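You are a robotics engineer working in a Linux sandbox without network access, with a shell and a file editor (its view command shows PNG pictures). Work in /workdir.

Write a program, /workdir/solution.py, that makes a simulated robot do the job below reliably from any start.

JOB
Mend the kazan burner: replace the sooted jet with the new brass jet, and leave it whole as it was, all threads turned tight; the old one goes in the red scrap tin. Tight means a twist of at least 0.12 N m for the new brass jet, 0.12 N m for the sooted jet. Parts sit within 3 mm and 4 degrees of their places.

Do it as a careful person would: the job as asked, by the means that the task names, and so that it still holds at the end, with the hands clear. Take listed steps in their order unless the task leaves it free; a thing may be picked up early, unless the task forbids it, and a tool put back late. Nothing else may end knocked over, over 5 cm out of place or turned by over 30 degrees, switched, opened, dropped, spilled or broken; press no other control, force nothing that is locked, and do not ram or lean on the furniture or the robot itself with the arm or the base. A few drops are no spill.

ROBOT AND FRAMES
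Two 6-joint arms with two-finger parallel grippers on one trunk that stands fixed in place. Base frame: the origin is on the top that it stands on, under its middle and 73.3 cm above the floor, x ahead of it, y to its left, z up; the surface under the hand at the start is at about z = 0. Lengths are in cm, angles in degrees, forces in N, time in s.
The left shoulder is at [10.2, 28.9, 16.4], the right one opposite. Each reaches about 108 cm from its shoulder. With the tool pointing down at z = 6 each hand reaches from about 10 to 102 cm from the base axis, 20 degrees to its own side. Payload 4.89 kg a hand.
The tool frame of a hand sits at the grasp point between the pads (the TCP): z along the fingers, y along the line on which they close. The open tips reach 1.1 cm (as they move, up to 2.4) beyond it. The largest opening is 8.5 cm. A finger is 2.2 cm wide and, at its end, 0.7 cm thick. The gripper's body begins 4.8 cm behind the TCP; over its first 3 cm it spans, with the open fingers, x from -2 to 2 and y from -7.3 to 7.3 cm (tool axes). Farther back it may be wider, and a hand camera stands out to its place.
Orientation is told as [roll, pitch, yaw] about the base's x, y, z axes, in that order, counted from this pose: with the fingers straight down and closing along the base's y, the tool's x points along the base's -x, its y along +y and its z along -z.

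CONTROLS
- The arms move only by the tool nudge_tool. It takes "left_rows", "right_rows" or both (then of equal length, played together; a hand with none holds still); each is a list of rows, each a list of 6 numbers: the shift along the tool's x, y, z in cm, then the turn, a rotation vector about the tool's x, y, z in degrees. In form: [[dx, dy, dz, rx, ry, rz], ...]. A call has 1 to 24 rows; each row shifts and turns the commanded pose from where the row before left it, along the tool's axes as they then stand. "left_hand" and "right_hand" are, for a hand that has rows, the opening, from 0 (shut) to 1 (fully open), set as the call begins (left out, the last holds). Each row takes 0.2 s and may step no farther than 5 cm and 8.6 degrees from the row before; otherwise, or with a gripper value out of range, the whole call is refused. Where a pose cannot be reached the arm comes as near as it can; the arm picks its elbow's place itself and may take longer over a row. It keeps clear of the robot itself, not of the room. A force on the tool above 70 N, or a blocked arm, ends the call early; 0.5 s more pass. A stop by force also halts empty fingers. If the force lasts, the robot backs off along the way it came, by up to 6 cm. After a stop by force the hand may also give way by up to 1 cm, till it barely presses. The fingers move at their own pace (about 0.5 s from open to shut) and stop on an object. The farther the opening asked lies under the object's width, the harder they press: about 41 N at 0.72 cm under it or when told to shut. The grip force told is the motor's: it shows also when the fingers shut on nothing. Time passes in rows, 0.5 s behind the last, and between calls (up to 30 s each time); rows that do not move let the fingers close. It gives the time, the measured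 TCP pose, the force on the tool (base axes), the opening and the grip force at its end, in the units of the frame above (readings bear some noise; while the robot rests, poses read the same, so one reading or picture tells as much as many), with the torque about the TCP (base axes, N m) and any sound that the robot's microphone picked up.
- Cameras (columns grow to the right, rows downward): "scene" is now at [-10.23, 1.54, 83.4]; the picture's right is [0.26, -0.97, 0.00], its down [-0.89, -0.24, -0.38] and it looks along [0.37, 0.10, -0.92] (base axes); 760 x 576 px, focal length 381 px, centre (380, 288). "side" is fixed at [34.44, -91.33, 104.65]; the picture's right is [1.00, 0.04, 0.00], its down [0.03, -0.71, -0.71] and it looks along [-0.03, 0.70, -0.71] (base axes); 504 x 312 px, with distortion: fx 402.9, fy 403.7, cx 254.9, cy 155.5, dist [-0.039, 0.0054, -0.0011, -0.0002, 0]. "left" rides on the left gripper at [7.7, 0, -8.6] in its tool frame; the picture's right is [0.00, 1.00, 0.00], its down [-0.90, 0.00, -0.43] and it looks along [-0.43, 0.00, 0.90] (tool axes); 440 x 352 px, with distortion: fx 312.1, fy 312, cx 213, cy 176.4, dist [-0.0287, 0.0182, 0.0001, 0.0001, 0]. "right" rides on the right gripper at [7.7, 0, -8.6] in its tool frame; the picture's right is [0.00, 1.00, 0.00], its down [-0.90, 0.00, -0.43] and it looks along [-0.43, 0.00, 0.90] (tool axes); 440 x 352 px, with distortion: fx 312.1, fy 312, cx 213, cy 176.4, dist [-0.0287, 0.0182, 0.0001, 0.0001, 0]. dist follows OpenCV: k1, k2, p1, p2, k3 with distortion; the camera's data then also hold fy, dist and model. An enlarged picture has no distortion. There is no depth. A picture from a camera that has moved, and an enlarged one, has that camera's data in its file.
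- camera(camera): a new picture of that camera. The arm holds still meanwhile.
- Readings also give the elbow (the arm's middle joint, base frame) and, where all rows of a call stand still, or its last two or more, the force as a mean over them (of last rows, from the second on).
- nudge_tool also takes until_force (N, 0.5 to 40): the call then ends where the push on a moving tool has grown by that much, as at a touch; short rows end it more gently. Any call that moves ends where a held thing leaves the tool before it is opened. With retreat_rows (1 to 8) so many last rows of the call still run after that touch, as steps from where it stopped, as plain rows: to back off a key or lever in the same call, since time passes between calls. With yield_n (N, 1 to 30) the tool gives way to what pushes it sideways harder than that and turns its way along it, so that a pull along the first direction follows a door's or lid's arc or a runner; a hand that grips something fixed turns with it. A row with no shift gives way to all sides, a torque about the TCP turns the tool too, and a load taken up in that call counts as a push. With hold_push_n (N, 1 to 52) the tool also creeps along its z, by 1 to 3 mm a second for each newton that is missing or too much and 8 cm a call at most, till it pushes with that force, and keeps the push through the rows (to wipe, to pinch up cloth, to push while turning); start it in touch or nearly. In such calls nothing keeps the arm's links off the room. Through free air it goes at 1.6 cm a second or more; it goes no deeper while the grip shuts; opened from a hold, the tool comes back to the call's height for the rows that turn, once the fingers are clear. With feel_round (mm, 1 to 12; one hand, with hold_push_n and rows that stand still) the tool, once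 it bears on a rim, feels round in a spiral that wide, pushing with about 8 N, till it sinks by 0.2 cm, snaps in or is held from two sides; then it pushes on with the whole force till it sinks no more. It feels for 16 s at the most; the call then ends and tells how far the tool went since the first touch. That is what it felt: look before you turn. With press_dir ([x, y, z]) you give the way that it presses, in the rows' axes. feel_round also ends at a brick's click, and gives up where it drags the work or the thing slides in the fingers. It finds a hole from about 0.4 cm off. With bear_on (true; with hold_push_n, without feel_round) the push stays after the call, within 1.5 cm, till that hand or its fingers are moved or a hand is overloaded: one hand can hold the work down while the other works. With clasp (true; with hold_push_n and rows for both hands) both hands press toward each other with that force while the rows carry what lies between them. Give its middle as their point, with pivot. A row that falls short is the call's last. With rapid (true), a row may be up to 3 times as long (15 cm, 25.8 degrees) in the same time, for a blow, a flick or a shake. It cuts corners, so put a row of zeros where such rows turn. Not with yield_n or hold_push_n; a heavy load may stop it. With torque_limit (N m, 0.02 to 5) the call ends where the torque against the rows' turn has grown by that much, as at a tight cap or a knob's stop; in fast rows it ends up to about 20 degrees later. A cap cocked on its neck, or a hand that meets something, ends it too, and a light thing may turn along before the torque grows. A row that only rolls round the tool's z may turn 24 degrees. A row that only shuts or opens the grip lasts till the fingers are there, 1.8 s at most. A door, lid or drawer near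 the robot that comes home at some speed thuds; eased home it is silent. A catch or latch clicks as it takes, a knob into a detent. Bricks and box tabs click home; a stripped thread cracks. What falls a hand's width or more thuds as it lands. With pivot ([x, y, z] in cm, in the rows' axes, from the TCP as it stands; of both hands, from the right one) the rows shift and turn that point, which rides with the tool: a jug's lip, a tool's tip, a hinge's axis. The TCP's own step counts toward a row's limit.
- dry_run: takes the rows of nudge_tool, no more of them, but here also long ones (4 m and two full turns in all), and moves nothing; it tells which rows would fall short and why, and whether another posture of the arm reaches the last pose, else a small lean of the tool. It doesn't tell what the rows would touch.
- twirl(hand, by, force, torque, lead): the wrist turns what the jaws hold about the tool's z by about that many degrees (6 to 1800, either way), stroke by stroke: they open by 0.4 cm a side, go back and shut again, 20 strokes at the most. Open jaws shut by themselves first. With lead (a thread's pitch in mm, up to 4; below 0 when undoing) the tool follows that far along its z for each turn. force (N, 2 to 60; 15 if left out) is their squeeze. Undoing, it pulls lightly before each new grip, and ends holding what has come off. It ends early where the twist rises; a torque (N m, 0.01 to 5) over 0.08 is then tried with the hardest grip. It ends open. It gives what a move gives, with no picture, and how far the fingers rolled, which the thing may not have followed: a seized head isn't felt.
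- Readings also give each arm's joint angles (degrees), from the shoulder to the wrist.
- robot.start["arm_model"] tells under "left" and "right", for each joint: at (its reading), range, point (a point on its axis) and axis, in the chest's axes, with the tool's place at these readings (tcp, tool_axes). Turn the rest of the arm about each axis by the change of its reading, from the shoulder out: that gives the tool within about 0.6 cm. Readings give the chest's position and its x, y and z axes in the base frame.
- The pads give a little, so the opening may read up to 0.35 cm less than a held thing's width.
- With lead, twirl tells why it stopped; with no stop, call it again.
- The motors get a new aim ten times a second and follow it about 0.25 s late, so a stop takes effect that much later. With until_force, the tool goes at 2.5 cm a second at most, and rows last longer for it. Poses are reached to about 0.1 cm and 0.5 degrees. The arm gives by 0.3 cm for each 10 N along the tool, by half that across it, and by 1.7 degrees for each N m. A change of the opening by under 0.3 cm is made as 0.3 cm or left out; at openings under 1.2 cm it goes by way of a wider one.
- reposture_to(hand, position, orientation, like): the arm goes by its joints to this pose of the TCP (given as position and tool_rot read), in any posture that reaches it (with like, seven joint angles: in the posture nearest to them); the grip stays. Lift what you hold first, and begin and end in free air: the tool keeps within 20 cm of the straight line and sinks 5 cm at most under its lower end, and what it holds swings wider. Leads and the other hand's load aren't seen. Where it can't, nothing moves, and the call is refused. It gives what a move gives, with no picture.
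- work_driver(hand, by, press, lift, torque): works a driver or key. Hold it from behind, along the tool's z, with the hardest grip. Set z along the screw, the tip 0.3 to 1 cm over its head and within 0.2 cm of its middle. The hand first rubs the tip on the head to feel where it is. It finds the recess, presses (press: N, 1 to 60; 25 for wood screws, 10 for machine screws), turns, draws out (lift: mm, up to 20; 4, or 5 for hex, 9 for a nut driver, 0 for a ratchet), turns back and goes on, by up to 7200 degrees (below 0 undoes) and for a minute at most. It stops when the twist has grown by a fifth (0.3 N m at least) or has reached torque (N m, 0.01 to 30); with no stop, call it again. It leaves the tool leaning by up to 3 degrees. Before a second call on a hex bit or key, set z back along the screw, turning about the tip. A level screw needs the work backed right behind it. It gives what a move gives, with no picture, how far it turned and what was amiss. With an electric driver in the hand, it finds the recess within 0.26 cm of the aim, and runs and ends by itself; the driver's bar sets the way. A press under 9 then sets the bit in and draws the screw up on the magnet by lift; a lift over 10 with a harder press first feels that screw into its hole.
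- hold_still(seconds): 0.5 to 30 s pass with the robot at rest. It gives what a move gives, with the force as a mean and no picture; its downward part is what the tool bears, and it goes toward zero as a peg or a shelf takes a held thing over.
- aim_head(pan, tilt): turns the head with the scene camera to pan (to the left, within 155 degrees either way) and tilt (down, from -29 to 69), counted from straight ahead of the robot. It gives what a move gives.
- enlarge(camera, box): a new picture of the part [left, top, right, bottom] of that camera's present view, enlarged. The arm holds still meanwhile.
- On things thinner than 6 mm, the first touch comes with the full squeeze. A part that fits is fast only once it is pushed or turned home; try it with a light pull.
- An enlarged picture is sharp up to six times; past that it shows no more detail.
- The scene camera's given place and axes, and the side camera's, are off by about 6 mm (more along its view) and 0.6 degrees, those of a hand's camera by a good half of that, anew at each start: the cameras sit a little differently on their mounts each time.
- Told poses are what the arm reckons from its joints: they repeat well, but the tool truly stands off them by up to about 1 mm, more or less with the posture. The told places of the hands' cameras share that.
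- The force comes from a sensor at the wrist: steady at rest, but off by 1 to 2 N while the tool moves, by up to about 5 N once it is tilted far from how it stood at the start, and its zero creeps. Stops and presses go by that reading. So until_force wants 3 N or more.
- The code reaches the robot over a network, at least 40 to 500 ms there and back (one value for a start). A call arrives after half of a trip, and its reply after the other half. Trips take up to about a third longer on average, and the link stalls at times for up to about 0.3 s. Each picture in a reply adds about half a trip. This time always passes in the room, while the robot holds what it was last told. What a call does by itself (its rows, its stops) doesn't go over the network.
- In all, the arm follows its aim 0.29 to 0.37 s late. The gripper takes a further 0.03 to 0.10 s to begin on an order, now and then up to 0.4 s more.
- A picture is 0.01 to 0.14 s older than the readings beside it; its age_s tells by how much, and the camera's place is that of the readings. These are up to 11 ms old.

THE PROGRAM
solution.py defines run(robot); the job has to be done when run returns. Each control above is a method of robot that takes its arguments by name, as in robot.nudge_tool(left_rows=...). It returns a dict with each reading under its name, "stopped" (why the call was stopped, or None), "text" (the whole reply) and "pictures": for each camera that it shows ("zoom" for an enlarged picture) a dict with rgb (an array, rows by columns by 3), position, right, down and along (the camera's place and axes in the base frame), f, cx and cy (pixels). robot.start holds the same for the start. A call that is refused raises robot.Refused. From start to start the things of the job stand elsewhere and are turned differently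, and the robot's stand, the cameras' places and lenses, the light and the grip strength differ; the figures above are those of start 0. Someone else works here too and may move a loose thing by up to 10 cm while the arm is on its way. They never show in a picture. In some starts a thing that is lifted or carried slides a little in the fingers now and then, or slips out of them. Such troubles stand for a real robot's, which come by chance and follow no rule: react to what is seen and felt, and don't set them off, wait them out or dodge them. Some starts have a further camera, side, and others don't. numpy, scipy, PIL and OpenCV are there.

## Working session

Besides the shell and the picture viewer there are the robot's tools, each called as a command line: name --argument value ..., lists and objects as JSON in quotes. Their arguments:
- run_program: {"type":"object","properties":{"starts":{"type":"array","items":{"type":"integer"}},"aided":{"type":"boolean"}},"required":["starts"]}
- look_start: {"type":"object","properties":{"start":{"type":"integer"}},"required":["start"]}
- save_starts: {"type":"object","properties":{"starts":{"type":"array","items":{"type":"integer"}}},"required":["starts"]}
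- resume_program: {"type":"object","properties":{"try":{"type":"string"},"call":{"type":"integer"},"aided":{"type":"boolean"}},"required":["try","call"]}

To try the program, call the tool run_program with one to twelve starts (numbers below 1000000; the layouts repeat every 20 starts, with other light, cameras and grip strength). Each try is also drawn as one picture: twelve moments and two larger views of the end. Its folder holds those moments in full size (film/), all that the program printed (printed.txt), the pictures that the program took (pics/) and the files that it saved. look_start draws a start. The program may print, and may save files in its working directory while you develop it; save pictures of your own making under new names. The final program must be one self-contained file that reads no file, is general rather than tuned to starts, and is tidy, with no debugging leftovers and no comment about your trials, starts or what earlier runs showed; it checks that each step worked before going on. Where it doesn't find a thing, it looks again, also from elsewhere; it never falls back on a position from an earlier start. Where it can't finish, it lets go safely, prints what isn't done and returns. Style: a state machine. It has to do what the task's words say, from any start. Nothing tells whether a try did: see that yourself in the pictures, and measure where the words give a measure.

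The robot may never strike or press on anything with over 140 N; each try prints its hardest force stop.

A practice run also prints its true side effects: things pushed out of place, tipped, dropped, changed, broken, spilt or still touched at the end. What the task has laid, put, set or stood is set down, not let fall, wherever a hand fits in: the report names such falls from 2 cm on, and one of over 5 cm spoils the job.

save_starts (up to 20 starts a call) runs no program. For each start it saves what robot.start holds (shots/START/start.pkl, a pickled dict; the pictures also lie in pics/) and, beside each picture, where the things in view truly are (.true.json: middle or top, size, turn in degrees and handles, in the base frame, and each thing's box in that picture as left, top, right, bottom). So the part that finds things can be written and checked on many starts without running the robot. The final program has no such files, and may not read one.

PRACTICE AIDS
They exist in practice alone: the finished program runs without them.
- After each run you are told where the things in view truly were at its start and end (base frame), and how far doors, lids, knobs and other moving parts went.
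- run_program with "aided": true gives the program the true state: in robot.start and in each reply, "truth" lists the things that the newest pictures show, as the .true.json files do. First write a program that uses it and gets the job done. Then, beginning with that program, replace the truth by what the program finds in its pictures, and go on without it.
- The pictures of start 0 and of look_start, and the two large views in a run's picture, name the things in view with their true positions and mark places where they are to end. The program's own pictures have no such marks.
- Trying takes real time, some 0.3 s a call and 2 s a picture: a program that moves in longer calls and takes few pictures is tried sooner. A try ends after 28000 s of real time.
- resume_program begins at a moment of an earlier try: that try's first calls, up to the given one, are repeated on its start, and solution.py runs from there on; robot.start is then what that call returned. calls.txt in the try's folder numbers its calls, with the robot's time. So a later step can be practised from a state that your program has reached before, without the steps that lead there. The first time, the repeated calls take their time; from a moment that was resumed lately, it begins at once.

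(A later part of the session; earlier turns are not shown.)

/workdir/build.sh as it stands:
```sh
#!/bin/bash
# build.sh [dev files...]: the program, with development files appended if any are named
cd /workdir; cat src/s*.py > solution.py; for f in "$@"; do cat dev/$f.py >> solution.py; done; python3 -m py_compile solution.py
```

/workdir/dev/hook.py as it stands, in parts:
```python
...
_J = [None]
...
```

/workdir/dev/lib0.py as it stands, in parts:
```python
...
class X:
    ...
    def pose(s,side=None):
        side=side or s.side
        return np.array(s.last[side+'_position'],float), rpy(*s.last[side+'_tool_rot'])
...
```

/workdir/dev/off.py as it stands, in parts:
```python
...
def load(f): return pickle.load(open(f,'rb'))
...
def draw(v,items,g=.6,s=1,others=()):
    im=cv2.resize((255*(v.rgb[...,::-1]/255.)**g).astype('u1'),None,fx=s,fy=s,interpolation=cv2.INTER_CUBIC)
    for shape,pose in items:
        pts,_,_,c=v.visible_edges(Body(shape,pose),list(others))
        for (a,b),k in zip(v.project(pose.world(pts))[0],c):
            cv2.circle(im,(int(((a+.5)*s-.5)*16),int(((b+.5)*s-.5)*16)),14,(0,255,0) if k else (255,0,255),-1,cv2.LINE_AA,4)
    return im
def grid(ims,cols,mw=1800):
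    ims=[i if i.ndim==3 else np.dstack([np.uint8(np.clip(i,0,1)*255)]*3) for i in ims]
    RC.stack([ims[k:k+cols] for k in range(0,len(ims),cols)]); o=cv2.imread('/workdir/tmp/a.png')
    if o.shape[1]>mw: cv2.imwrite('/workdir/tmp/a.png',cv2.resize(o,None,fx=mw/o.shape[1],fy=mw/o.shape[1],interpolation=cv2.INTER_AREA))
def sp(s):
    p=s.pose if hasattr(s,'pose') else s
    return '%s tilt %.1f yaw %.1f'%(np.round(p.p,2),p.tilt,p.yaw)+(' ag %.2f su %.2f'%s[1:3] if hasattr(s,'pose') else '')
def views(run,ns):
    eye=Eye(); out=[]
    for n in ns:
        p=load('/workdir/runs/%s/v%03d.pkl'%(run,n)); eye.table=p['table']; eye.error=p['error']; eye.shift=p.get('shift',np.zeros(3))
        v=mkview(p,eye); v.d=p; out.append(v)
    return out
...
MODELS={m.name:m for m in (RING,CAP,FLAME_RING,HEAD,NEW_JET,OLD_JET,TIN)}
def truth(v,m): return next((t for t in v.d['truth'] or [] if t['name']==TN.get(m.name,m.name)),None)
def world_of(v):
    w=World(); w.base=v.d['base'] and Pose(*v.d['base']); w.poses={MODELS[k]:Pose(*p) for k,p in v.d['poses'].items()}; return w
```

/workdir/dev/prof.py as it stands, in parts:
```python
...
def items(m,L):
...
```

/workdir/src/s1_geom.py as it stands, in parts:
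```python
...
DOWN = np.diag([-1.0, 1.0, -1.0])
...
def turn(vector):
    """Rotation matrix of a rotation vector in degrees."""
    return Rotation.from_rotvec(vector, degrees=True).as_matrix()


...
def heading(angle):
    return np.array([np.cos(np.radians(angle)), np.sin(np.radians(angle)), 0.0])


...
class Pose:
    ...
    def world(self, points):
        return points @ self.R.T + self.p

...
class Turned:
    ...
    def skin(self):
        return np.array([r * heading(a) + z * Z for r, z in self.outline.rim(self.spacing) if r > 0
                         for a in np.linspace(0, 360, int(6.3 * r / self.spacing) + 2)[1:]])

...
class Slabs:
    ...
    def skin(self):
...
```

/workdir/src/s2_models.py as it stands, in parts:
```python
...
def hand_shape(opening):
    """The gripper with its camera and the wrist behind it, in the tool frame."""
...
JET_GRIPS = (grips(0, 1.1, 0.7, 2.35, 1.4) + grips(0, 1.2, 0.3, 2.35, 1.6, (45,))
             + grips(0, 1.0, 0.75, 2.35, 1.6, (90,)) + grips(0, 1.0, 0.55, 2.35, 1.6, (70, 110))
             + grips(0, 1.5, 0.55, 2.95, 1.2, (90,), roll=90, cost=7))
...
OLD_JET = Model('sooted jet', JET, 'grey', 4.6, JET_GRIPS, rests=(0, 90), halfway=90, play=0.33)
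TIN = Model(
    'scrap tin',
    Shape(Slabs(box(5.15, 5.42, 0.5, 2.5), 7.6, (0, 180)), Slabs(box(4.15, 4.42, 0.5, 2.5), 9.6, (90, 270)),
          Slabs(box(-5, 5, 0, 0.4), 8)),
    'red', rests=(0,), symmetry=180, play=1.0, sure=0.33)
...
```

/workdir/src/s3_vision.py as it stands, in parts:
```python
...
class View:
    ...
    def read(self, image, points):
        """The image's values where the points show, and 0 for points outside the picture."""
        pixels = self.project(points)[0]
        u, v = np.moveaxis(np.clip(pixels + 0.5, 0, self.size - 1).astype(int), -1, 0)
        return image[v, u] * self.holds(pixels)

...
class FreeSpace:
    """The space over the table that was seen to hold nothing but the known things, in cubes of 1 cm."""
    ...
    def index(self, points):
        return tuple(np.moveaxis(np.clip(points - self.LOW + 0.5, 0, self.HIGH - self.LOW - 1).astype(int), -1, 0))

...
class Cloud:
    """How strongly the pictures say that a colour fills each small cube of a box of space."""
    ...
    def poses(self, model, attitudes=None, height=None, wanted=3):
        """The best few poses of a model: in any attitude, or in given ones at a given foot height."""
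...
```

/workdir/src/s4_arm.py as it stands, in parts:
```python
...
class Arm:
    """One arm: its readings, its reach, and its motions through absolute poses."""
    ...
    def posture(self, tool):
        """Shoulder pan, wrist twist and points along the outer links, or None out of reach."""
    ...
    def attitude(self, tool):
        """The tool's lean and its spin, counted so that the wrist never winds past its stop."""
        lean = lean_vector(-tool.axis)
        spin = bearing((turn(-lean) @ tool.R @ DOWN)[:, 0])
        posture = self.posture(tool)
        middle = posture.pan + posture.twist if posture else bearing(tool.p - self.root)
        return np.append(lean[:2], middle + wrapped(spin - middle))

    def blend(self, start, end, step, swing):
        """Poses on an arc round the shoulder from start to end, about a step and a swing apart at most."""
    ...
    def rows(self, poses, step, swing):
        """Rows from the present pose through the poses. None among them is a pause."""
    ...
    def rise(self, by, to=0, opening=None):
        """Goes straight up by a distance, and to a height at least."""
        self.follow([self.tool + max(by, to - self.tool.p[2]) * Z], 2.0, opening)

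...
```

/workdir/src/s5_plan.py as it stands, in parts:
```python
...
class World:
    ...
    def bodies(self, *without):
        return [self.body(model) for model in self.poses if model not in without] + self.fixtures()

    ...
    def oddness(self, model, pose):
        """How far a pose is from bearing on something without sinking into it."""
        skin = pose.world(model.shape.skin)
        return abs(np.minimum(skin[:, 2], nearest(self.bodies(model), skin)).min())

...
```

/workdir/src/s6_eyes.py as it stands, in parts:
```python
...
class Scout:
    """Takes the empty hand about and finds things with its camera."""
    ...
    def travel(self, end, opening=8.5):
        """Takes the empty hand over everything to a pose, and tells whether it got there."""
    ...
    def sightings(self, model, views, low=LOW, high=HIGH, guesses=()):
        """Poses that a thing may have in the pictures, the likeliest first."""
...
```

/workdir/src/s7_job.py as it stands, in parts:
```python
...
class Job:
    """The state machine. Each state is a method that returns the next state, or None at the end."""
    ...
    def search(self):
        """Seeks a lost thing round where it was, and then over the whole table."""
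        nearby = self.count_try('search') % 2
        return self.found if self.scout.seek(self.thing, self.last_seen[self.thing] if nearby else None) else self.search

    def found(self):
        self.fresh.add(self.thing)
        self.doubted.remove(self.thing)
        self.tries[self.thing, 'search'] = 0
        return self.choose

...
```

```bash
cd /workdir && grep -n -v -E "seen|stop touched|locate|grasp|set_down" runs/037_start11/log.txt | sed 's/  */ /g' | cut -c1-150 | sed -n 18,60p; cat dev/reach.py; cat dev/e15.py
```

```text
35: 273 carry new brass jet the table cpu0.0 w 2.31 z 4.09
40: 286 plan new brass jet the table cpu0.4 lean 45 pick (52.82 33.94 2.66) l45.0 s1 place (56.00 34.00 0.00) t0.0 y-89 
42: 308 carry new brass jet the table cpu0.1 w 2.31 z 4.01
47: 324 plan support ring the table cpu0.6 lean 0 pick (32.12 3.52 14.66) l0.0 s0 place (42.00 50.00 0.00) t0.0 y-90 
49: 349 carry support ring the table cpu0.5 w 5.41 z 4.10
54: 365 plan flame cap the table cpu1.2 lean 0 pick (32.04 13.27 13.54) l0.0 s0 place (62.00 46.00 0.00) t0.0 y-90 
56: 389 carry flame cap the table cpu0.4 w 3.93 z 3.71
61: 408 plan flame ring the table cpu0.6 lean 0 pick (27.66 8.69 13.42) l0.0 s-75 place (32.00 -16.00 0.00) t0.0 y-90 
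63: 430 carry flame ring the table cpu0.2 w 0.80 z 4.73
68: 445 plan burner head the table cpu0.8 lean 0 pick (32.11 13.45 10.56) l0.0 s0 place (54.00 20.00 0.00) t0.0 y-90 
70: 471 carry burner head the table cpu0.6 w 3.88 z 8.92
77: twirl {'by': -1800, 'lead': -1.25, 'force': 30, 'torque': 0.6} -> -840.0 (32.03 9.99 7.69) l0.7 s121 3.6
79: twirl {'by': -1800, 'lead': -1.25, 'force': 30, 'torque': 0.3} -> -598.0 (32.00 9.99 7.88) l0.8 s11 3.52
80: 659 loosen sooted jet the tin cpu0.3 
81: 659 plan sooted jet the table cpu0.0 lean 0 pick (32.11 13.45 10.56) l0.0 s0 place (54.00 20.00 0.00) t0.0 y-90 
82: 659 plan sooted jet the table cpu0.1 lean 0 pick (32.00 10.01 8.92) l0.8 s11 place (40.00 30.00 0.00) t0.0 y-79 
83: 668 carry sooted jet the table cpu0.2 w 2.40 z 4.12
90: 697 plan sooted jet the table cpu0.6 lean 0 pick (32.00 10.01 8.92) l0.8 s11 place (40.00 30.00 0.00) t0.0 y-79 
91: 697 plan sooted jet the table cpu0.8 lean 0 pick (40.05 30.04 2.78) l0.0 s11 place (40.00 30.00 0.00) t0.0 y-79 
93: 714 carry sooted jet the table cpu0.0 w 2.40 z 4.11
100: 744 plan sooted jet the table cpu0.7 lean 0 pick (40.05 30.04 2.78) l0.0 s11 place (40.00 30.00 0.00) t0.0 y-79 
101: 744 plan sooted jet the table cpu0.8 lean 0 pick (40.01 30.06 2.78) l0.0 s11 place (40.00 30.00 0.00) t0.0 y-79 
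103: 761 carry sooted jet the table cpu0.0 w 2.40 z 4.09
110: 791 plan sooted jet the table cpu0.7 lean 0 pick (40.01 30.06 2.78) l0.0 s11 place (40.00 30.00 0.00) t0.0 y-79 
111: 791 plan sooted jet the table cpu0.8 lean 0 pick (39.88 29.97 2.78) l0.0 s11 place (40.00 30.00 0.00) t0.0 y-79 
113: 808 carry sooted jet the table cpu0.0 w 2.40 z 4.04
120: 839 plan sooted jet the table cpu0.7 lean 0 pick (39.88 29.97 2.78) l0.0 s11 place (40.00 30.00 0.00) t0.0 y-79 
121: 839 plan sooted jet the table cpu0.8 lean 0 pick (39.96 29.99 2.78) l0.0 s11 place (40.00 30.00 0.00) t0.0 y-79 
123: 856 carry sooted jet the table cpu0.0 w 2.40 z 4.06
130: 886 plan sooted jet the table cpu0.7 lean 0 pick (39.96 29.99 2.78) l0.0 s11 place (40.00 30.00 0.00) t0.0 y-79 
131: 886 plan sooted jet the table cpu0.8 lean 0 pick (39.93 30.04 2.78) l0.0 s11 place (40.00 30.00 0.00) t0.0 y-79 
133: 904 carry sooted jet the table cpu0.0 w 2.40 z 4.01
140: 933 plan sooted jet the table cpu0.8 lean 0 pick (39.93 30.04 2.78) l0.0 s11 place (40.00 30.00 0.00) t0.0 y-79 
141: 933 plan sooted jet the table cpu0.9 lean 0 pick (39.96 29.96 2.78) l0.0 s11 place (40.00 30.00 0.00) t0.0 y-79 
143: 951 carry sooted jet the table cpu0.0 w 2.40 z 4.07
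150: 982 plan sooted jet the table cpu0.7 lean 0 pick (39.96 29.96 2.78) l0.0 s11 place (40.00 30.00 0.00) t0.0 y-79 
151: 982 plan sooted jet the table cpu0.8 lean 0 pick (39.98 29.97 2.78) l0.0 s10 place (40.00 30.00 0.00) t0.0 y-80 
153: 1000 carry sooted jet the table cpu0.0 w 2.36 z 4.07
160: 1029 plan sooted jet the table cpu0.7 lean 0 pick (39.98 29.97 2.78) l0.0 s10 place (40.00 30.00 0.00) t0.0 y-80 
161: 1029 plan sooted jet the table cpu0.8 lean 0 pick (40.05 30.07 2.78) l0.0 s10 place (40.00 30.00 0.00) t0.0 y-80 
163: 1047 carry sooted jet the table cpu0.0 w 2.36 z 4.11

def run(robot):
    r=robot.hold_still(seconds=0.5)
    print(r['text'])
def T(x,name):
    for cam in ('left','scene','right'):
        r=x.r.camera(camera=cam)
        for t in r['truth']:
            if name in t['name']: return t
PARTS=[('head',3.6,7.0,5.4,(52,32)),('flame ring',4.55,2.6,2.2,(36,41.9)),('cap',3.4,2.3,5.2,(36,56.2)),('support',6.45,2.5,6.6,(55,52))]
def run(robot):
    x=X(robot); y=X(robot,'right'); TR={}
    def sync(a,b): b.last=a.last
    y.go(y.pose()[0]*[1,1,0]+[0,0,46]); P=np.array([36,30,33.])
    p,R=y.aim(P,32,90,90); y.go([p[0],p[1]-10,46],ori(90)); y.go(p,R); y.go(p,R); y.show('right'); sync(y,x)
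    for name,r,h,wo,s in PARTS:
        x.go([s[0],s[1]+r,24],ori(0),grip=wo); t=T(x,name)
        G=np.array([*t['centre'][:2],0])+[0,r,h]
        x.go(G+[0,0,4]); x.go(G+[0,0,4]); x.go(G,step=.6,until_force=5); x.grip(0,3)
        x.go(G*[1,1,0]+[0,0,24],step=2); Q=P+[0,0,h-2]
        x.go(Q+[r,0,0],ori(-90),step=2.5); x.go(Q+[r,0,0],ori(-90)); sync(x,y)
        k=name.split()[0]
        y.zoom('s_'+k,P+[0,0,1.5 if k=='head' else -1],10 if k=='support' else 6.2); TR[k]=(x.pose(),T(x,name)); x.snap('h_'+k)
        x.go(G*[1,1,0]+[0,0,24],ori(0),step=2.5); x.go(G+[0,0,2],step=2); x.go(G-[0,0,.8],step=.4,until_force=9); x.grip(wo); x.go(G*[1,1,0]+[0,0,24])
    for yaw in (-90,0):
        for w in (8.5,5.2,3.6,0):
            x.go(P+[0,0,-5],ori(yaw),grip=w); x.go(P+[0,0,-5],ori(yaw)); sync(x,y); n='g%d_%d'%(-yaw,w*10)
            y.zoom(n,P,10); TR[n]=(x.pose(),x.last['left_grip_width'])
            if yaw==0: break
    pickle.dump(TR,open('tr.pkl','wb'))
    y.go([38,-40,46],ori(0)); sync(y,x)
    B=np.array([37,15,6.])
    for k,(yaw,tilt) in enumerate([(-90,60),(-45,60),(-70,50)]):
        p,R=x.aim(B,36,yaw,tilt); x.go(p+[0,0,8],R,grip=8.5); x.go(p,R,step=2); x.go(p,R); x.show(k); x.zoom('b%d'%k,B,11)
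```

```bash
cd /workdir && cat > dev/t5.py <<'E'
exec(open('dev/off.py').read())
run=sys.argv[1]; nv=int(sys.argv[2]) if len(sys.argv)>2 else 5
vs=views(run,range(nv))
fs=FreeSpace.__new__(FreeSpace); vars(fs).update(load('runs/%s/free.pkl'%run))
im=np.dstack([np.clip(fs.floor/10+.5,0,1)*255,(fs.space[:,:,3]>0)*255,(fs.space[:,:,15]>0)*255]).astype('u1')[::-1,::-1]
im=cv2.resize(im,None,fx=3.2,fy=3.2,interpolation=cv2.INTER_NEAREST)
print(fs.walls)
grid([draw(x,[]) for x in vs]+[im],3)
E
python3 dev/t5.py 037_start11
```

```text
[73. 74.]
```

View /workdir/tmp/a.png

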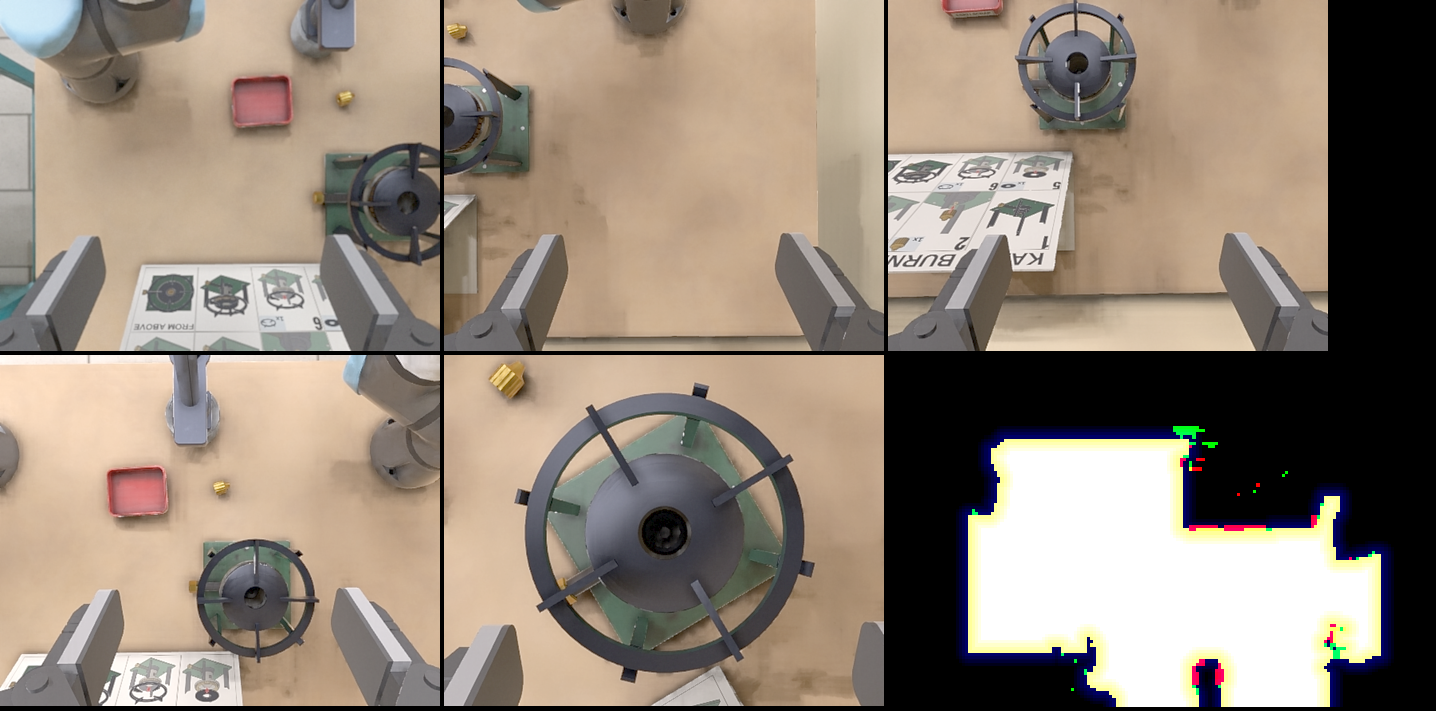

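```bash
cd /workdir && grep -n "seen.*tin\|seen.*sooted" runs/037_start11/log.txt | head -8 | cut -c1-150; grep -n "seen.*tin" runs/037_start15/log.txt | head -3 | cut -c1-150; cat > tmp/d.py <<'E'
exec(open('dev/off.py').read())
class Rb: pass
run='037_start11'; n=int(sys.argv[1])
rb=Rb(); rb.start=load('shots/0/start.pkl')
v=views(run,[n-1,n]); w=world_of(v[-1]); fs=FreeSpace.__new__(FreeSpace); vars(fs).update(load('runs/%s/free.pkl'%run)); w.free=fs
sc=Scout(Arm(rb,'left'),w); pl=sc.planner
print({m.name:sp(p) for m,p in w.poses.items()})
t=w.poses[TIN].p*[1,1,0]
for g in [g for g in JET_GRIPS if not g.lean][::3]:
    tool=Pose(t)@g.tool
    gaps=pl.gaps(tool,g.opening,OLD_JET)
    if gaps is None: print(None); continue
    k=gaps.argmin(); print(sc.arm.attitude(tool).round(),gaps.min().round(2),hand_shape(g.opening).skin[k].round(1) if k<len(hand_shape(g.opening).skin) else 'link')
E
python3 tmp/d.py $(ls runs/037_start11/v*.pkl | tail -1 | sed 's/.*v0*\([0-9]*\).pkl/\1/')
```

```text
7:        seen v9-10 scrap tin True (13.86 -11.01 -0.09) t2.6 y-86 ag 0.66 su 0.65 err (0.08 -0.10 -0.05) true t0 
73:        seen v37-38 scrap tin True (13.79 -11.05 -0.05) t0.5 y-86 ag 0.71 su 0.66 err (0.08 -0.16 -0.05) true t0 
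75:        seen v39-40 sooted jet True (32.01 9.89 4.60) t6.0 y-90 ag 0.90 su 0.58 err (0.07 -0.06 -0.00) true t0 
86:        seen v41-42 scrap tin True (13.74 -10.94 -0.02) t0.3 y-86 ag 0.73 su 0.67 err (0.03 -0.05 -0.05) true t0 
88:        seen v43-44 sooted jet True (40.03 30.02 -0.03) t0.9 y-79 ag 0.77 su 0.57 err (0.05 0.04 -0.00) true t0 rival t29 su 0.36
96:        seen v45-46 scrap tin True (13.74 -10.93 -0.03) t0.4 y-86 ag 0.72 su 0.66 err (0.03 -0.04 -0.05) true t0 
98:        seen v47-48 sooted jet True (39.99 30.04 -0.02) t1.0 y-79 ag 0.76 su 0.59 err (0.11 0.06 -0.00) true t0 rival t92 su 0.33
106:        seen v49-50 scrap tin True (13.74 -10.95 -0.04) t0.4 y-86 ag 0.71 su 0.65 err (0.02 -0.06 -0.05) true t0 
8:        seen v9-10 scrap tin True (14.26 -8.84 -0.01) t2.0 y-26 ag 0.65 su 0.64 err (0.14 0.04 -0.05) true t0 
55:        seen v28-29 scrap tin True (14.25 -8.87 0.01) t0.5 y-26 ag 0.61 su 0.59 err (0.14 0.01 -0.05) true t0 
68:        seen v32-33 scrap tin True (14.11 -8.89 0.03) t1.1 y-26 ag 0.62 su 0.60 err (0.00 0.00 -0.05) true t0 
{'sooted jet': '[40. 30.  0.] tilt 0.0 yaw -79.6', 'burner head': '[53.96 20.11  0.  ] tilt 0.0 yaw -89.5', 'flame ring': '[ 31.96 -15.89   0.  ] tilt 0.0 yaw -89.5', 'flame cap': '[61.96 46.11  0.  ] tilt 0.0 yaw -89.5', 'support ring': '[41.96 50.11  0.  ] tilt 0.0 yaw -89.5', 'scrap tin': '[ 13.73 -10.93   0.  ] tilt 0.0 yaw -86.0', 'new brass jet': '[55.96 34.11  0.  ] tilt 0.0 yaw -89.1'}
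[  0.   0. -90.] 0.08 link
None
[  0.   0. -45.] 0.08 link
[   0.    0. -210.] 0.08 link
[0. 0. 0.] 0.08 link
[   0.    0. -165.] 0.08 link
[ 0.  0. 45.] 0.08 link
[   0.    0. -120.] 0.08 link
```

```bash
cd /workdir && sed -n 3,40p runs/037_start7/log.txt | sed 's/  */ /g' | cut -c1-150; python3 - <<'E'
import pickle,glob
last=None
for f in sorted(glob.glob('/workdir/runs/037_start7/v*.pkl')):
    d=pickle.load(open(f,'rb'))
    for t in d['truth'] or []:
        if 'leaf' in t['name'] or 'card' in t['name']:
            k=([round(x) for x in t['centre']],t.get('turn'),t.get('yaw'))
            if k!=last: print(f[-8:],t['name'],k)
            last=k
E
```

```text
 stop blocked (60.02 -19.43 44.52) l24.1 s0 w 8.53 F [-0.3 0. -0.3] Tz -0.02 stopped in row 3 (right hand): the arm was blocked (hand on 
 stop blocked (60.01 -19.40 44.62) l24.1 s0 w 8.53 F [-1. -1.1 -0.1] Tz -0.08 stopped in row 2 (right hand): the arm was blocked; the comm
 2 make_room cpu0.1 
 base (32.15 10.01 -0.00) t0.0 y-90 eye (0.01 -0.16 -0.43) (0.20 0.05 -0.02)
 67 survey cpu7.6 
 seen v9-10 scrap tin True (30.79 -10.35 0.12) t3.4 y-97 ag 0.59 su 0.58 err (0.14 -0.02 -0.05) true t0 
 83 locate scrap tin cpu1.0 
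 seen v11-12 new brass jet True (32.90 -20.73 0.83) t88.7 y-53 ag 0.83 su 0.71 err (0.13 -0.02 -0.01) true t90 rival t15 su 0.68
 94 locate new brass jet cpu2.2 
 94 plan new brass jet the table cpu2.3 lean 90 pick (32.93 -22.47 2.75) l29.9 s-142 place (56.00 26.50 1.19) t90.0 y60 
 114 grasp new brass jet the table cpu0.5 w 2.99 z 2.73
 stop blocked (53.87 -0.18 2.90) l15.8 s-73 w 3.04 F [-1. -0.8 2.8] Tz 0.01 stopped in row 9 (left hand): the force on the tool passed i
 125 carry new brass jet the table cpu0.4 w 3.04 z 2.90
 126 divert new brass jet the table cpu0.0 
 126 plan new brass jet the table cpu2.2 lean 90 pick (53.82 -0.25 4.81) l15.9 s-73 place (40.50 44.00 1.19) t90.0 y-30 
 146 carry new brass jet the table cpu0.3 w 3.04 z 4.28
 stop touched (41.98 43.95 2.83) l0.3 s-90 w 3.04 F [ 0.5 -0.1 0.6] Tz 0.02 
 152 set_down new brass jet the table cpu0.0 
 seen v13-14 new brass jet True (40.54 44.72 1.25) t91.2 y-30 ag 0.90 su 0.68 err (0.16 0.02 -0.01) true t90 rival t9 su 0.56
 160 locate new brass jet the table cpu2.2 
 160 plan new brass jet the table cpu0.3 lean 45 pick (43.23 44.72 2.66) l45.0 s0 place (42.00 44.00 0.00) t0.0 y30 
 181 grasp new brass jet the table cpu0.1 w 2.35 z 2.64
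 190 carry new brass jet the table cpu0.1 w 2.35 z 3.94
 stop touched (41.28 42.75 2.81) l45.0 s60 w 2.35 F [0.6 0.2 1.4] Tz 0.04 
 196 set_down new brass jet the table cpu0.0 
 seen v15-16 support ring True (32.17 9.96 11.77) t0.4 y-90 ag 0.85 su 0.75 err (0.17 -0.05 -0.00) true t0 rival t175 su 0.17
 206 locate support ring the table cpu1.8 
 206 plan support ring the table cpu0.4 lean 0 pick (38.52 9.94 14.66) l0.0 s-90 place (10.00 -20.00 0.00) t0.0 y-90 
 222 grasp support ring the table cpu0.1 w 5.39 z 14.80
 237 carry support ring the table cpu0.5 w 5.39 z 4.14
 stop touched (16.40 -20.06 3.07) l0.2 s-90 w 5.39 F [ 0.4 0.3 -4.6] Tz -0.01 
 243 set_down support ring the table cpu0.0 
 seen v17-18 flame cap True (32.14 9.97 11.10) t1.0 y-90 ag 0.88 su 0.86 err (0.15 -0.03 -0.05) true t0 
 253 locate flame cap the table cpu1.4 
 253 plan flame cap the table cpu0.9 lean 0 pick (32.14 6.60 13.54) l0.0 s-0 place (36.00 60.00 0.00) t0.0 y-90 
 267 grasp flame cap the table cpu0.1 w 3.92 z 13.58
 281 carry flame cap the table cpu0.4 w 3.92 z 3.78
 stop touched (36.05 56.70 2.47) l0.2 s-0 w 3.92 F [ 0.2 0.7 -1.9] Tz 0.01 
v000.pkl leaflet ([49, -22, 13], None, -87.0)
v015.pkl leaflet ([59, -22, 13], None, -109.0)
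```

```bash
cd /workdir && python3 dev/t5.py 037_start7 5; ls runs/037_start7/film; cat runs/037_start7/printed.txt | head; cp tmp/a.png tmp/b.png; python3 - <<'E'
import cv2,glob,numpy as np
fs=sorted(glob.glob('/workdir/runs/037_start7/film/*.png'))[2:6]
ims=[cv2.imread(f) for f in fs]; print([i.shape for i in ims])
cv2.imwrite('/workdir/tmp/a.png',cv2.resize(np.vstack([np.hstack(ims[:2]),np.hstack(ims[2:])]),None,fx=.8,fy=.8))
E
```

```text
[73. 75.]
00_0s.png
01_26s.png
02_66s.png
03_89s.png
04_123s.png
05_163s.png
06_241s.png
07_309s.png
08_395s.png
09_577s.png
10_876s.png
11_974s.png
The burner is whole again with the new jet tight, and the old jet is in the tin.
[(400, 640, 3), (400, 640, 3), (400, 640, 3), (400, 640, 3)]
```

View /workdir/tmp/b.png

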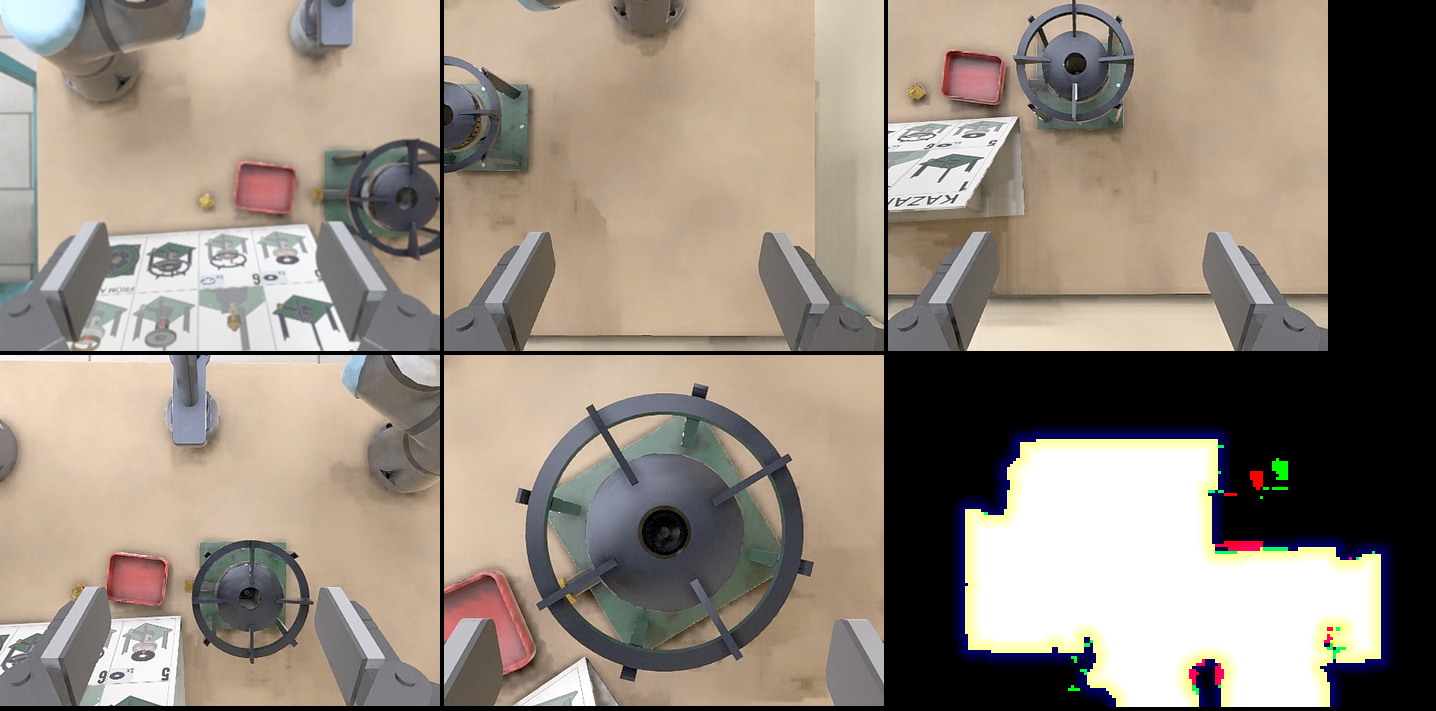

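View /workdir/tmp/a.png

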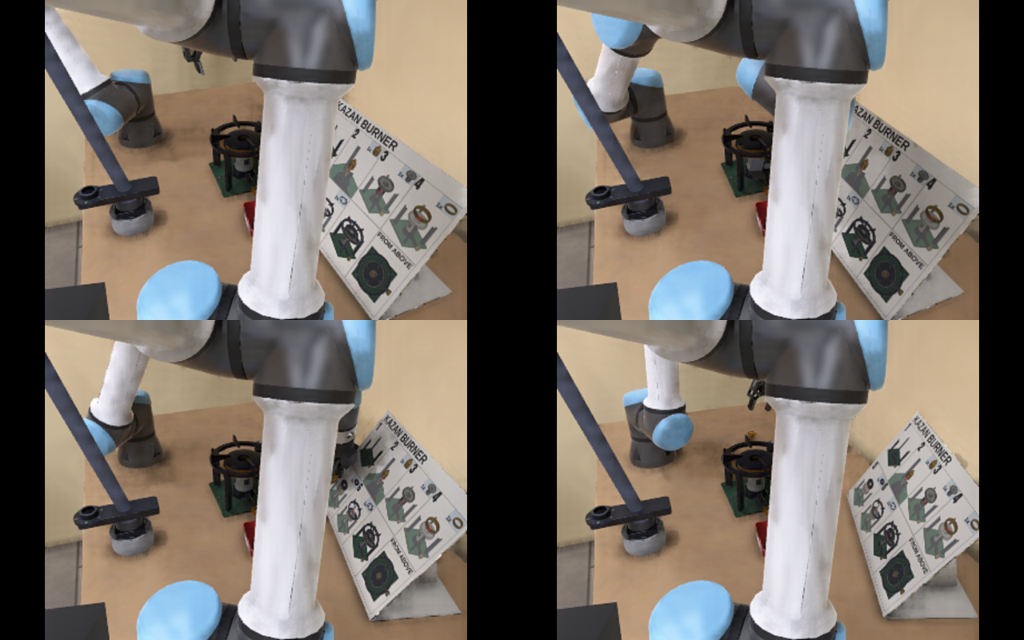

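```bash
cd /workdir && cat > dev/x_map.py <<'E'
def run(robot):
    job = _J[0] = Job(robot); right = job.helper.arm; arm = job.arm
    right.rise(0, 40, 8.5)
    print(job.helper.travel(Pose(right.root * [1, 1, 0] + 58 * heading(-140) + 38 * Z, turn(-140 * Z) @ DOWN)), right.read('joint angles'), right.reading['right_elbow'])
    job.scout.travel(Pose((32, -8, 30), turn(-60 * Z) @ DOWN))
    why = Counter()
    for z, lean in ((3, (0, 0)), (30, (0, 0)), (3, (45, 0)), (3, (-45, 0)), (3, (0, 45)), (3, (0, -45))):
        print('z', z, 'lean', lean)
        for x in (26, 18, 14, 10, 6):
            line = ''
            for y in (16, 8, 0, -6, -12, -20, -28):
                t = Pose((x, y, z), turn([*lean, 0]) @ turn(-70 * Z) @ DOWN)
                path = [p for a, b in ((arm.tool, t + (30 - z) * Z), (t + (30 - z) * Z, t)) for p in arm.blend(a, b, 40, 70)[1:]]
                text = robot.dry_run(left_rows=arm.rows(path, 100, 180))['text']
                ok = 'fall short' not in text
                if not ok: why[text[text.index('fall short'):][:170].translate(str.maketrans('', '', '0123456789'))] += 1
                line += ('.' if ok else 'X') + ('m' if arm.posture(t) is None else ' ')
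            print('  x', x, line)
    for k, n in why.most_common(6): print(n, k)
E
./build.sh hook x_map
```

```text
(no output)
```

run_program --starts '[11]' --aided true

```text
start 11: the program ran to its end; ended at 55 s after 217 calls; force stops 0; side effects: none; picture: runs/038_start11/film.png
truly, at the start (base frame, cm): burner head middle [32.0, 10.0, 6.9], turned -90.0 degrees; brass flame ring middle [32.0, 10.0, 10.9], turned -90.0 degrees; flame cap middle [32.0, 10.0, 11.8], turned -90.0 degrees; kazan support ring middle [32.0, 10.0, 13.5], turned -90.0 degrees; new brass jet middle [13.0, 5.3, 1.2], turned 107.0 degrees; gorelka scrap top [13.7, -10.9, 0.4], turned 93.0 degrees; leaflet middle [54.5, -13.0, 13.3], turned -90.0 degrees
truly, at the end (base frame, cm): burner head middle [32.0, 10.0, 6.9], turned -90.0 degrees; brass flame ring middle [32.0, 10.0, 10.9], turned -90.0 degrees; flame cap middle [32.0, 10.0, 11.8], turned -90.0 degrees; kazan support ring middle [32.0, 10.0, 13.5], turned -90.0 degrees; new brass jet middle [13.0, 5.3, 1.2], turned 107.0 degrees; gorelka scrap top [13.7, -10.9, 0.4], turned 93.0 degrees; leaflet middle [54.5, -13.0, 13.3], turned -90.0 degrees; red scrap tin middle [13.7, -10.9, 1.3], turned 93.0 degrees
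True [-153.3   10.2    0.    73.9   83.9   90.2  -13.5] [-0.41, -46.01, 58.19]
z 3 lean (0, 0)
  x 26 . . . . . . . 
  x 18 . . . . . . . 
  x 14 . . . . . . . 
  x 10 .m. X . . . . 
  x 6 .m. X . . . . 
z 30 lean (0, 0)
  x 26 . . . . . . . 
  x 18 . . . . . . . 
  x 14 . . . . . . . 
  x 10 . . . . . . . 
  x 6 . . . . . . . 
z 3 lean (45, 0)
  x 26 . . . . . X Xm
  x 18 . . . . . . X 
  x 14 . . . . . X X 
  x 10 .mX X . . X X 
  x 6 .mX X . . X X 
z 3 lean (-45, 0)
  x 26 XmXm. . . . . 
  x 18 XmXm.m. . . . 
  x 14 XmXmXm. . . . 
  x 10 XmXmXm. . . . 
  x 6 XmXmXmX X . X 
z 3 lean (0, 45)
  x 26 . . . . . . . 
  x 18 . . . . . . . 
  x 14 . . . . . . . 
  x 10 .m. . . . . . 
  x 6 .m. X . . . . 
z 3 lean (0, -45)
  x 26 Xm. . . . . . 
  x 18 Xm. X X X . . 
  x 14 Xm. X X X . . 
  x 10 .mX X X X . . 
  x 6 .mX X X X . . 
9 fall short: row  (row : the arm would meet the robot's body; short by . cm and . degrees; no clear posture reaches the last pose from here; it does with the tool tu
7 fall short: row  (row : the arm would meet the robot's body; short by . cm and . degrees; no clear posture reaches the last pose from here)
7 fall short: row  (row : the arm would meet the robot's body; short by . cm and . degrees; no clear posture reaches the last pose from here; it does with the tool t
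5 fall short: row  (row : the arm would meet the robot's body; short by . cm and . degrees; another posture of the arm reaches the last pose)
5 fall short: row ,  (row : the arm would meet the robot's body; short by . cm and . degrees; no clear posture reaches the last pose from here; it does with the tool
4 fall short: row ,  (row : the arm would meet the robot's body; short by . cm and . degrees; no clear posture reaches the last pose from here)
```

```bash
cd /workdir && n=$(grep -n "stop lost" runs/037_start17/log.txt | tail -1 | cut -d: -f1); sed -n "$((n-3)),$((n+26))p" runs/037_start17/log.txt | sed 's/  */ /g' | cut -c1-150; echo; n=$(grep -n "stop lost" runs/037_start16/log.txt | tail -1 | cut -d: -f1); sed -n "$((n-3)),$((n+22))p" runs/037_start16/log.txt | sed 's/  */ /g' | cut -c1-150
```

```text
 440 locate burner head the table cpu3.2 
 440 plan burner head the table cpu0.8 lean 0 pick (37.08 18.49 10.56) l0.0 s-0 place (60.00 32.00 0.00) t0.0 y-90 
 454 grasp burner head the table cpu0.0 w 3.88 z 10.64
 stop lost (37.36 18.53 16.25) l0.1 s-0 w 0.0 F [-0.5 0.5 -0.5] Tz 0.0 
 456 carry burner head the table cpu0.4 w 0.00 z 16.25
 458 dropped burner head the table cpu0.0 
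 458 locate burner head the table cpu0.0 
 seen v41-44 burner head False (40.39 17.75 8.55) t59.2 y66 ag 0.34 su 0.30 err true t0 rival t105 su 0.23
 seen v45-46 burner head False (33.56 17.79 8.83) t71.9 y93 ag 0.32 su 0.30 err true t0 rival t146 su 0.35
 seen v47-50 burner head True (41.12 11.36 4.21) t46.2 y-57 ag 0.48 su 0.39 err (2.02 -1.77 0.01) true t0 rival t61 su 0.32
 536 search burner head the table cpu17.2 
 seen v51-52 scrap tin True (25.58 -12.12 0.05) t1.6 y76 ag 0.66 su 0.64 err (0.07 -0.14 -0.05) true t0 
 550 locate scrap tin the table cpu0.8 
 seen v53-58 sooted jet False (43.28 8.59 3.37) t13.5 y169 ag 0.34 su 0.16 err true t0 
 586 locate sooted jet the table cpu4.9 
 seen v62-61 sooted jet False None err true t0 
 seen v62-65 sooted jet False None err true t0 
 628 search sooted jet the table cpu5.3 
 unreachable (6.56 -27.40 21.35) l4.6 s-90
 short (16.47 -22.09 29.76) l4.6 s-82 want (6.54 -23.90 27.41) l4.6 s-90 [ 67.5 17.7 0. 77.4 98. 86.4 -14.4]
 short (16.47 -22.06 30.19) l4.6 s-82 want (16.47 -22.09 31.76) l4.6 s-82 [ 67.4 17.7 0. 76.9 97.4 86.4 -14.4]
 short (16.48 -22.07 30.18) l4.6 s-82 want (6.54 -23.90 27.41) l4.6 s-90 [ 67.4 17.7 0. 76.9 97.4 86.4 -14.4]
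 short (16.48 -22.07 30.18) l4.6 s-82 want (16.48 -22.07 32.18) l4.6 s-82 [ 67.4 17.7 0. 76.9 97.4 86.4 -14.4]
 seen v72-71 sooted jet False None err true t0 
 679 search sooted jet the table cpu4.0 
 short (16.48 -22.07 30.18) l4.6 s-82 want (38.19 11.93 41.01) l25.4 s-71 [ 67.4 17.7 0. 76.9 97.4 86.4 -14.4]
 short (16.48 -22.07 30.18) l4.6 s-82 want (16.48 -22.07 32.18) l4.6 s-82 [ 67.4 17.7 0. 76.9 97.4 86.4 -14.4]
 short (16.48 -22.07 30.18) l4.6 s-82 want (38.19 11.93 41.01) l25.4 s-71 [ 67.4 17.7 0. 76.9 97.4 86.4 -14.4]
 short (16.48 -22.07 30.18) l4.6 s-82 want (16.48 -22.07 32.18) l4.6 s-82 [ 67.4 17.7 0. 76.9 97.4 86.4 -14.4]
 short (16.48 -22.07 30.18) l4.6 s-82 want (18.54 21.86 36.07) l20.0 s-62 [ 67.4 17.7 0. 76.9 97.4 86.4 -14.4]

 twirl {'by': -1800, 'lead': -1.25, 'force': 30, 'torque': 0.3} -> it has come off its thread and is still held -360.0 (31.95 10.07 8.22) l0.6 s120 2.
 602 loosen sooted jet the tin cpu0.3 
 602 plan sooted jet the tin cpu0.1 lean 0 pick (31.97 10.07 9.18) l0.6 s120 place (25.29 -6.59 0.40) t0.0 y-30 
 stop lost (29.60 1.39 14.24) l0.3 s89 w 0.0 F [0.4 0. 0.1] Tz 0.01 
 605 carry sooted jet the tin cpu0.2 w 0.00 z 14.24
 607 dropped sooted jet the tin cpu0.0 
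 607 locate sooted jet the tin cpu0.0 
 seen v44-44 sooted jet True (55.23 3.97 1.61) t100.2 y63 ag 0.59 su 0.65 err (25.82 7.47 0.14) true t90 rival t91 su 0.33
 631 search sooted jet the tin cpu3.9 
 seen v45-46 scrap tin True (25.05 -7.00 0.01) t0.6 y-34 ag 0.61 su 0.56 err (-0.04 0.12 -0.05) true t0 
 643 locate scrap tin the tin cpu1.0 
 643 plan sooted jet the table cpu0.2 lean 0 pick (31.97 10.07 9.18) l0.6 s120 place (25.29 -6.59 0.40) t0.0 y-30 
 643 plan sooted jet the table cpu1.9 lean 0 pick (31.97 10.07 9.18) l0.6 s120 place (25.29 -6.59 0.40) t0.0 y-30 
 643 drag sooted jet the table cpu0.2 
 seen v47-47 sooted jet False (57.50 6.40 2.13) t91.8 y-93 ag 0.43 su 0.28 err true t90 
 651 locate sooted jet the table cpu1.9 
 seen v51-51 sooted jet False None err true t90 
 seen v52-52 sooted jet False None err true t90 
 seen v53-54 sooted jet False None err true t90 
 697 search sooted jet the table cpu7.1 
 unreachable (0.11 -28.03 23.42) l21.0 s-113
 unreachable (11.19 -28.03 23.35) l20.9 s-68
 unreachable (5.40 -27.10 24.67) l20.9 s-39
 seen v61-64 sooted jet False (3.67 -35.74 2.82) t157.0 y104 ag 0.33 su 0.22 err true t90 rival t145 su 0.20
 768 search sooted jet the table cpu8.2 
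 unreachable (54.89 0.79 41.00) l25.6 s-98
```

```bash
cd /workdir && cat > dev/t6.py <<'E'
"""t6 RUN name n... : wide search offline"""
exec(open('dev/off.py').read())
run=sys.argv[1]; m=MODELS[sys.argv[2]]; ns=[int(a) for a in sys.argv[3:]]
vs=views(run,ns); w=world_of(vs[-1]); w.poses.pop(m,None)
fs=FreeSpace.__new__(FreeSpace); vars(fs).update(load('runs/%s/free.pkl'%run)); w.free=fs
t=next(t for t in (truth(v,m) for v in vs) if t); c=np.array(t['centre']); print(c,t['tilt'])
sc=Scout.__new__(Scout); sc.world=w
low,high=(*(c[:2]-28),-1),(*(c[:2]+28),19)
t0=time.time(); found=sc.sightings(m,vs,low,high); print(time.time()-t0)
for s in found: print(sp(s),'odd %.2f'%w.oddness(m,s.pose),np.round(s.pose.world(m.shape.middle)-c,2))
cl=Cloud(m.colour,vs,w.bodies(m),w.free,low,high)
top=cv2.resize(np.float32(cl.value.max(2))[::-1,::-1]*.5+.5,(352,352),interpolation=cv2.INTER_NEAREST)
grid([draw(x,[(m.shape,s.pose) for s in found[:1]],others=w.bodies(m)) for x in vs]+[top]+[x.share[m.colour] for x in vs],len(vs)+1)
E
python3 dev/t6.py 037_start16 "sooted jet" 41 42 43
```

```text
[30.1 -2.2  1.2] 90
2.7988052368164062
[55.47  5.87  1.4 ] tilt 81.9 yaw -0.6 ag 0.51 su 0.42 odd 0.22 [26.85  8.06  0.41]
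[57.97  7.67  1.26] tilt 94.8 yaw -106.0 ag 0.42 su 0.48 odd 0.08 [27.46  8.43 -0.06]
[58.42  5.9   2.11] tilt 98.2 yaw -174.6 ag 0.50 su 0.45 odd 0.66 [26.84  7.96  0.69]
```

View /workdir/tmp/a.png

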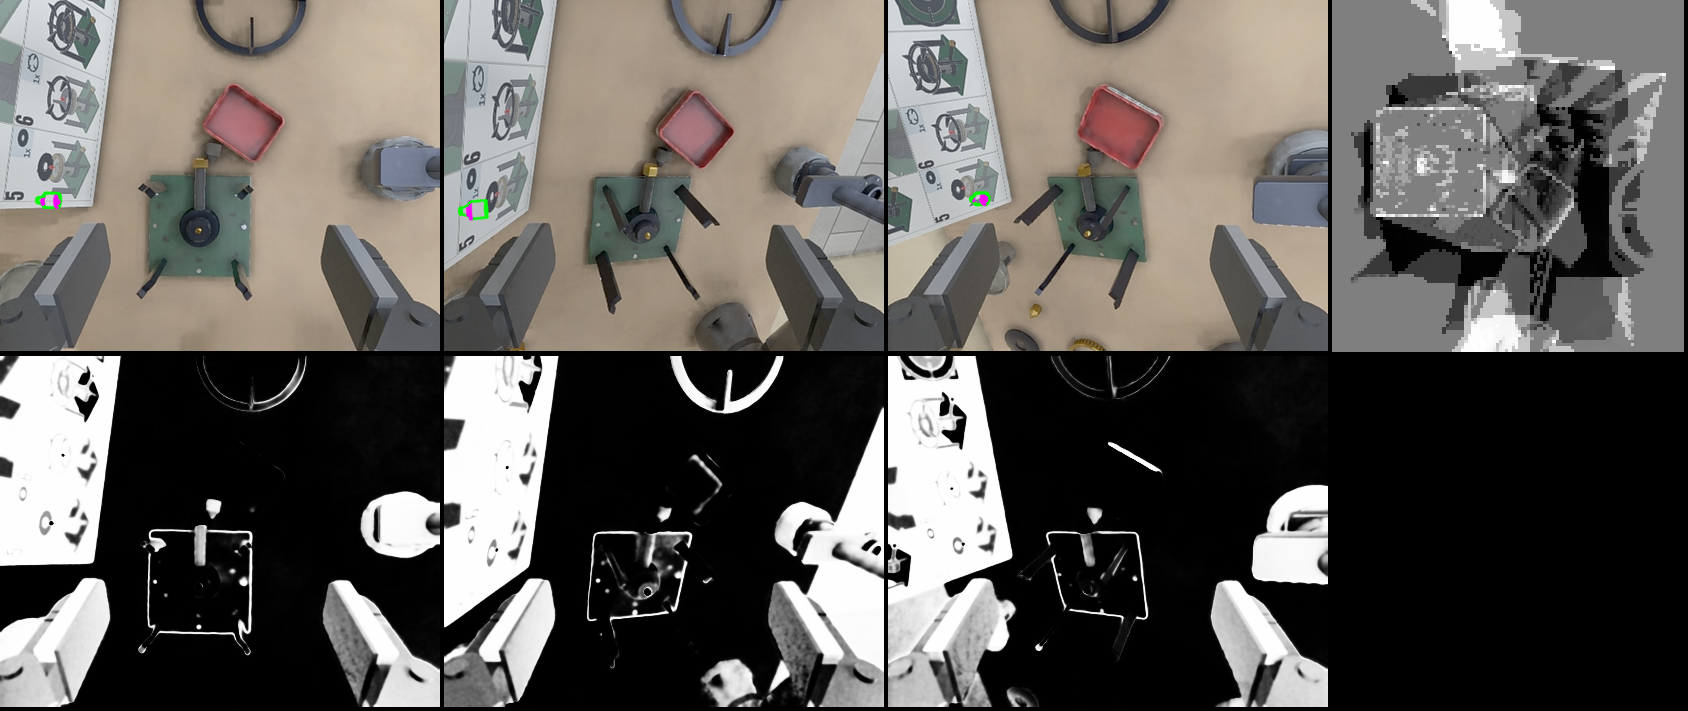

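```bash
cd /workdir && cat > dev/stat.py <<'E'
import re,glob,sys,collections,numpy as np
S=collections.defaultdict(lambda:([],[]))
for pat in sys.argv[1:]:
  for f in glob.glob('/workdir/runs/%s_start*/log.txt'%pat):
    for l in open(f):
        m=re.search(r'seen (v\S+) ([a-z ]+) True .* t([\d.]+) .*ag ([\d.]+) su ([\d.]+) err \(([^)]*)\) true t(\S+)',l)
        if m:
            e=np.array(m[6].split(),float); bad=np.linalg.norm(e[:2])>0.55
            S[m[2]][int(bad)].append((float(m[4]),float(m[5]),f.split('/')[-2]+':'+m[1]))
for k,(g,b) in S.items():
    g.sort(); print(k,len(g),'low',[(a,s) for a,s,_ in g[:6]],'med',g[len(g)//2][:2],'BAD',b)
E
python3 dev/stat.py 037 036 035 034 033
```

```text
scrap tin 54 low [(0.59, 0.58), (0.6, 0.59), (0.6, 0.61), (0.6, 0.61), (0.61, 0.56), (0.61, 0.59)] med (0.65, 0.59) BAD []
new brass jet 59 low [(0.69, 0.56), (0.7, 0.55), (0.7, 0.56), (0.7, 0.58), (0.71, 0.54), (0.71, 0.56)] med (0.91, 0.64) BAD []
support ring 35 low [(0.65, 0.52), (0.66, 0.53), (0.66, 0.55), (0.67, 0.53), (0.69, 0.56), (0.71, 0.57)] med (0.82, 0.72) BAD []
flame cap 38 low [(0.76, 0.55), (0.76, 0.55), (0.78, 0.58), (0.79, 0.57), (0.8, 0.59), (0.8, 0.59)] med (0.9, 0.88) BAD []
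flame ring 32 low [(0.8, 0.68), (0.81, 0.68), (0.81, 0.68), (0.82, 0.68), (0.83, 0.68), (0.83, 0.69)] med (0.85, 0.71) BAD []
burner head 31 low [(0.7, 0.65), (0.73, 0.66), (0.73, 0.67), (0.73, 0.68), (0.77, 0.67), (0.78, 0.68)] med (0.9, 0.76) BAD [(0.48, 0.39, '037_start17:v47-50'), (0.5, 0.37, '037_start17:v94-95'), (0.5, 0.42, '037_start17:v120-123'), (0.48, 0.38, '037_start17:v131-136'), (0.48, 0.37, '037_start17:v137-142'), (0.46, 0.36, '037_start17:v152-157'), (0.5, 0.4, '037_start17:v158-163'), (0.51, 0.39, '037_start17:v173-176')]
sooted jet 47 low [(0.55, 0.42), (0.73, 0.51), (0.75, 0.57), (0.75, 0.58), (0.76, 0.57), (0.76, 0.58)] med (0.8, 0.6) BAD [(0.59, 0.65, '037_start16:v44-44'), (0.51, 0.37, '037_start17:v77-80')]
```

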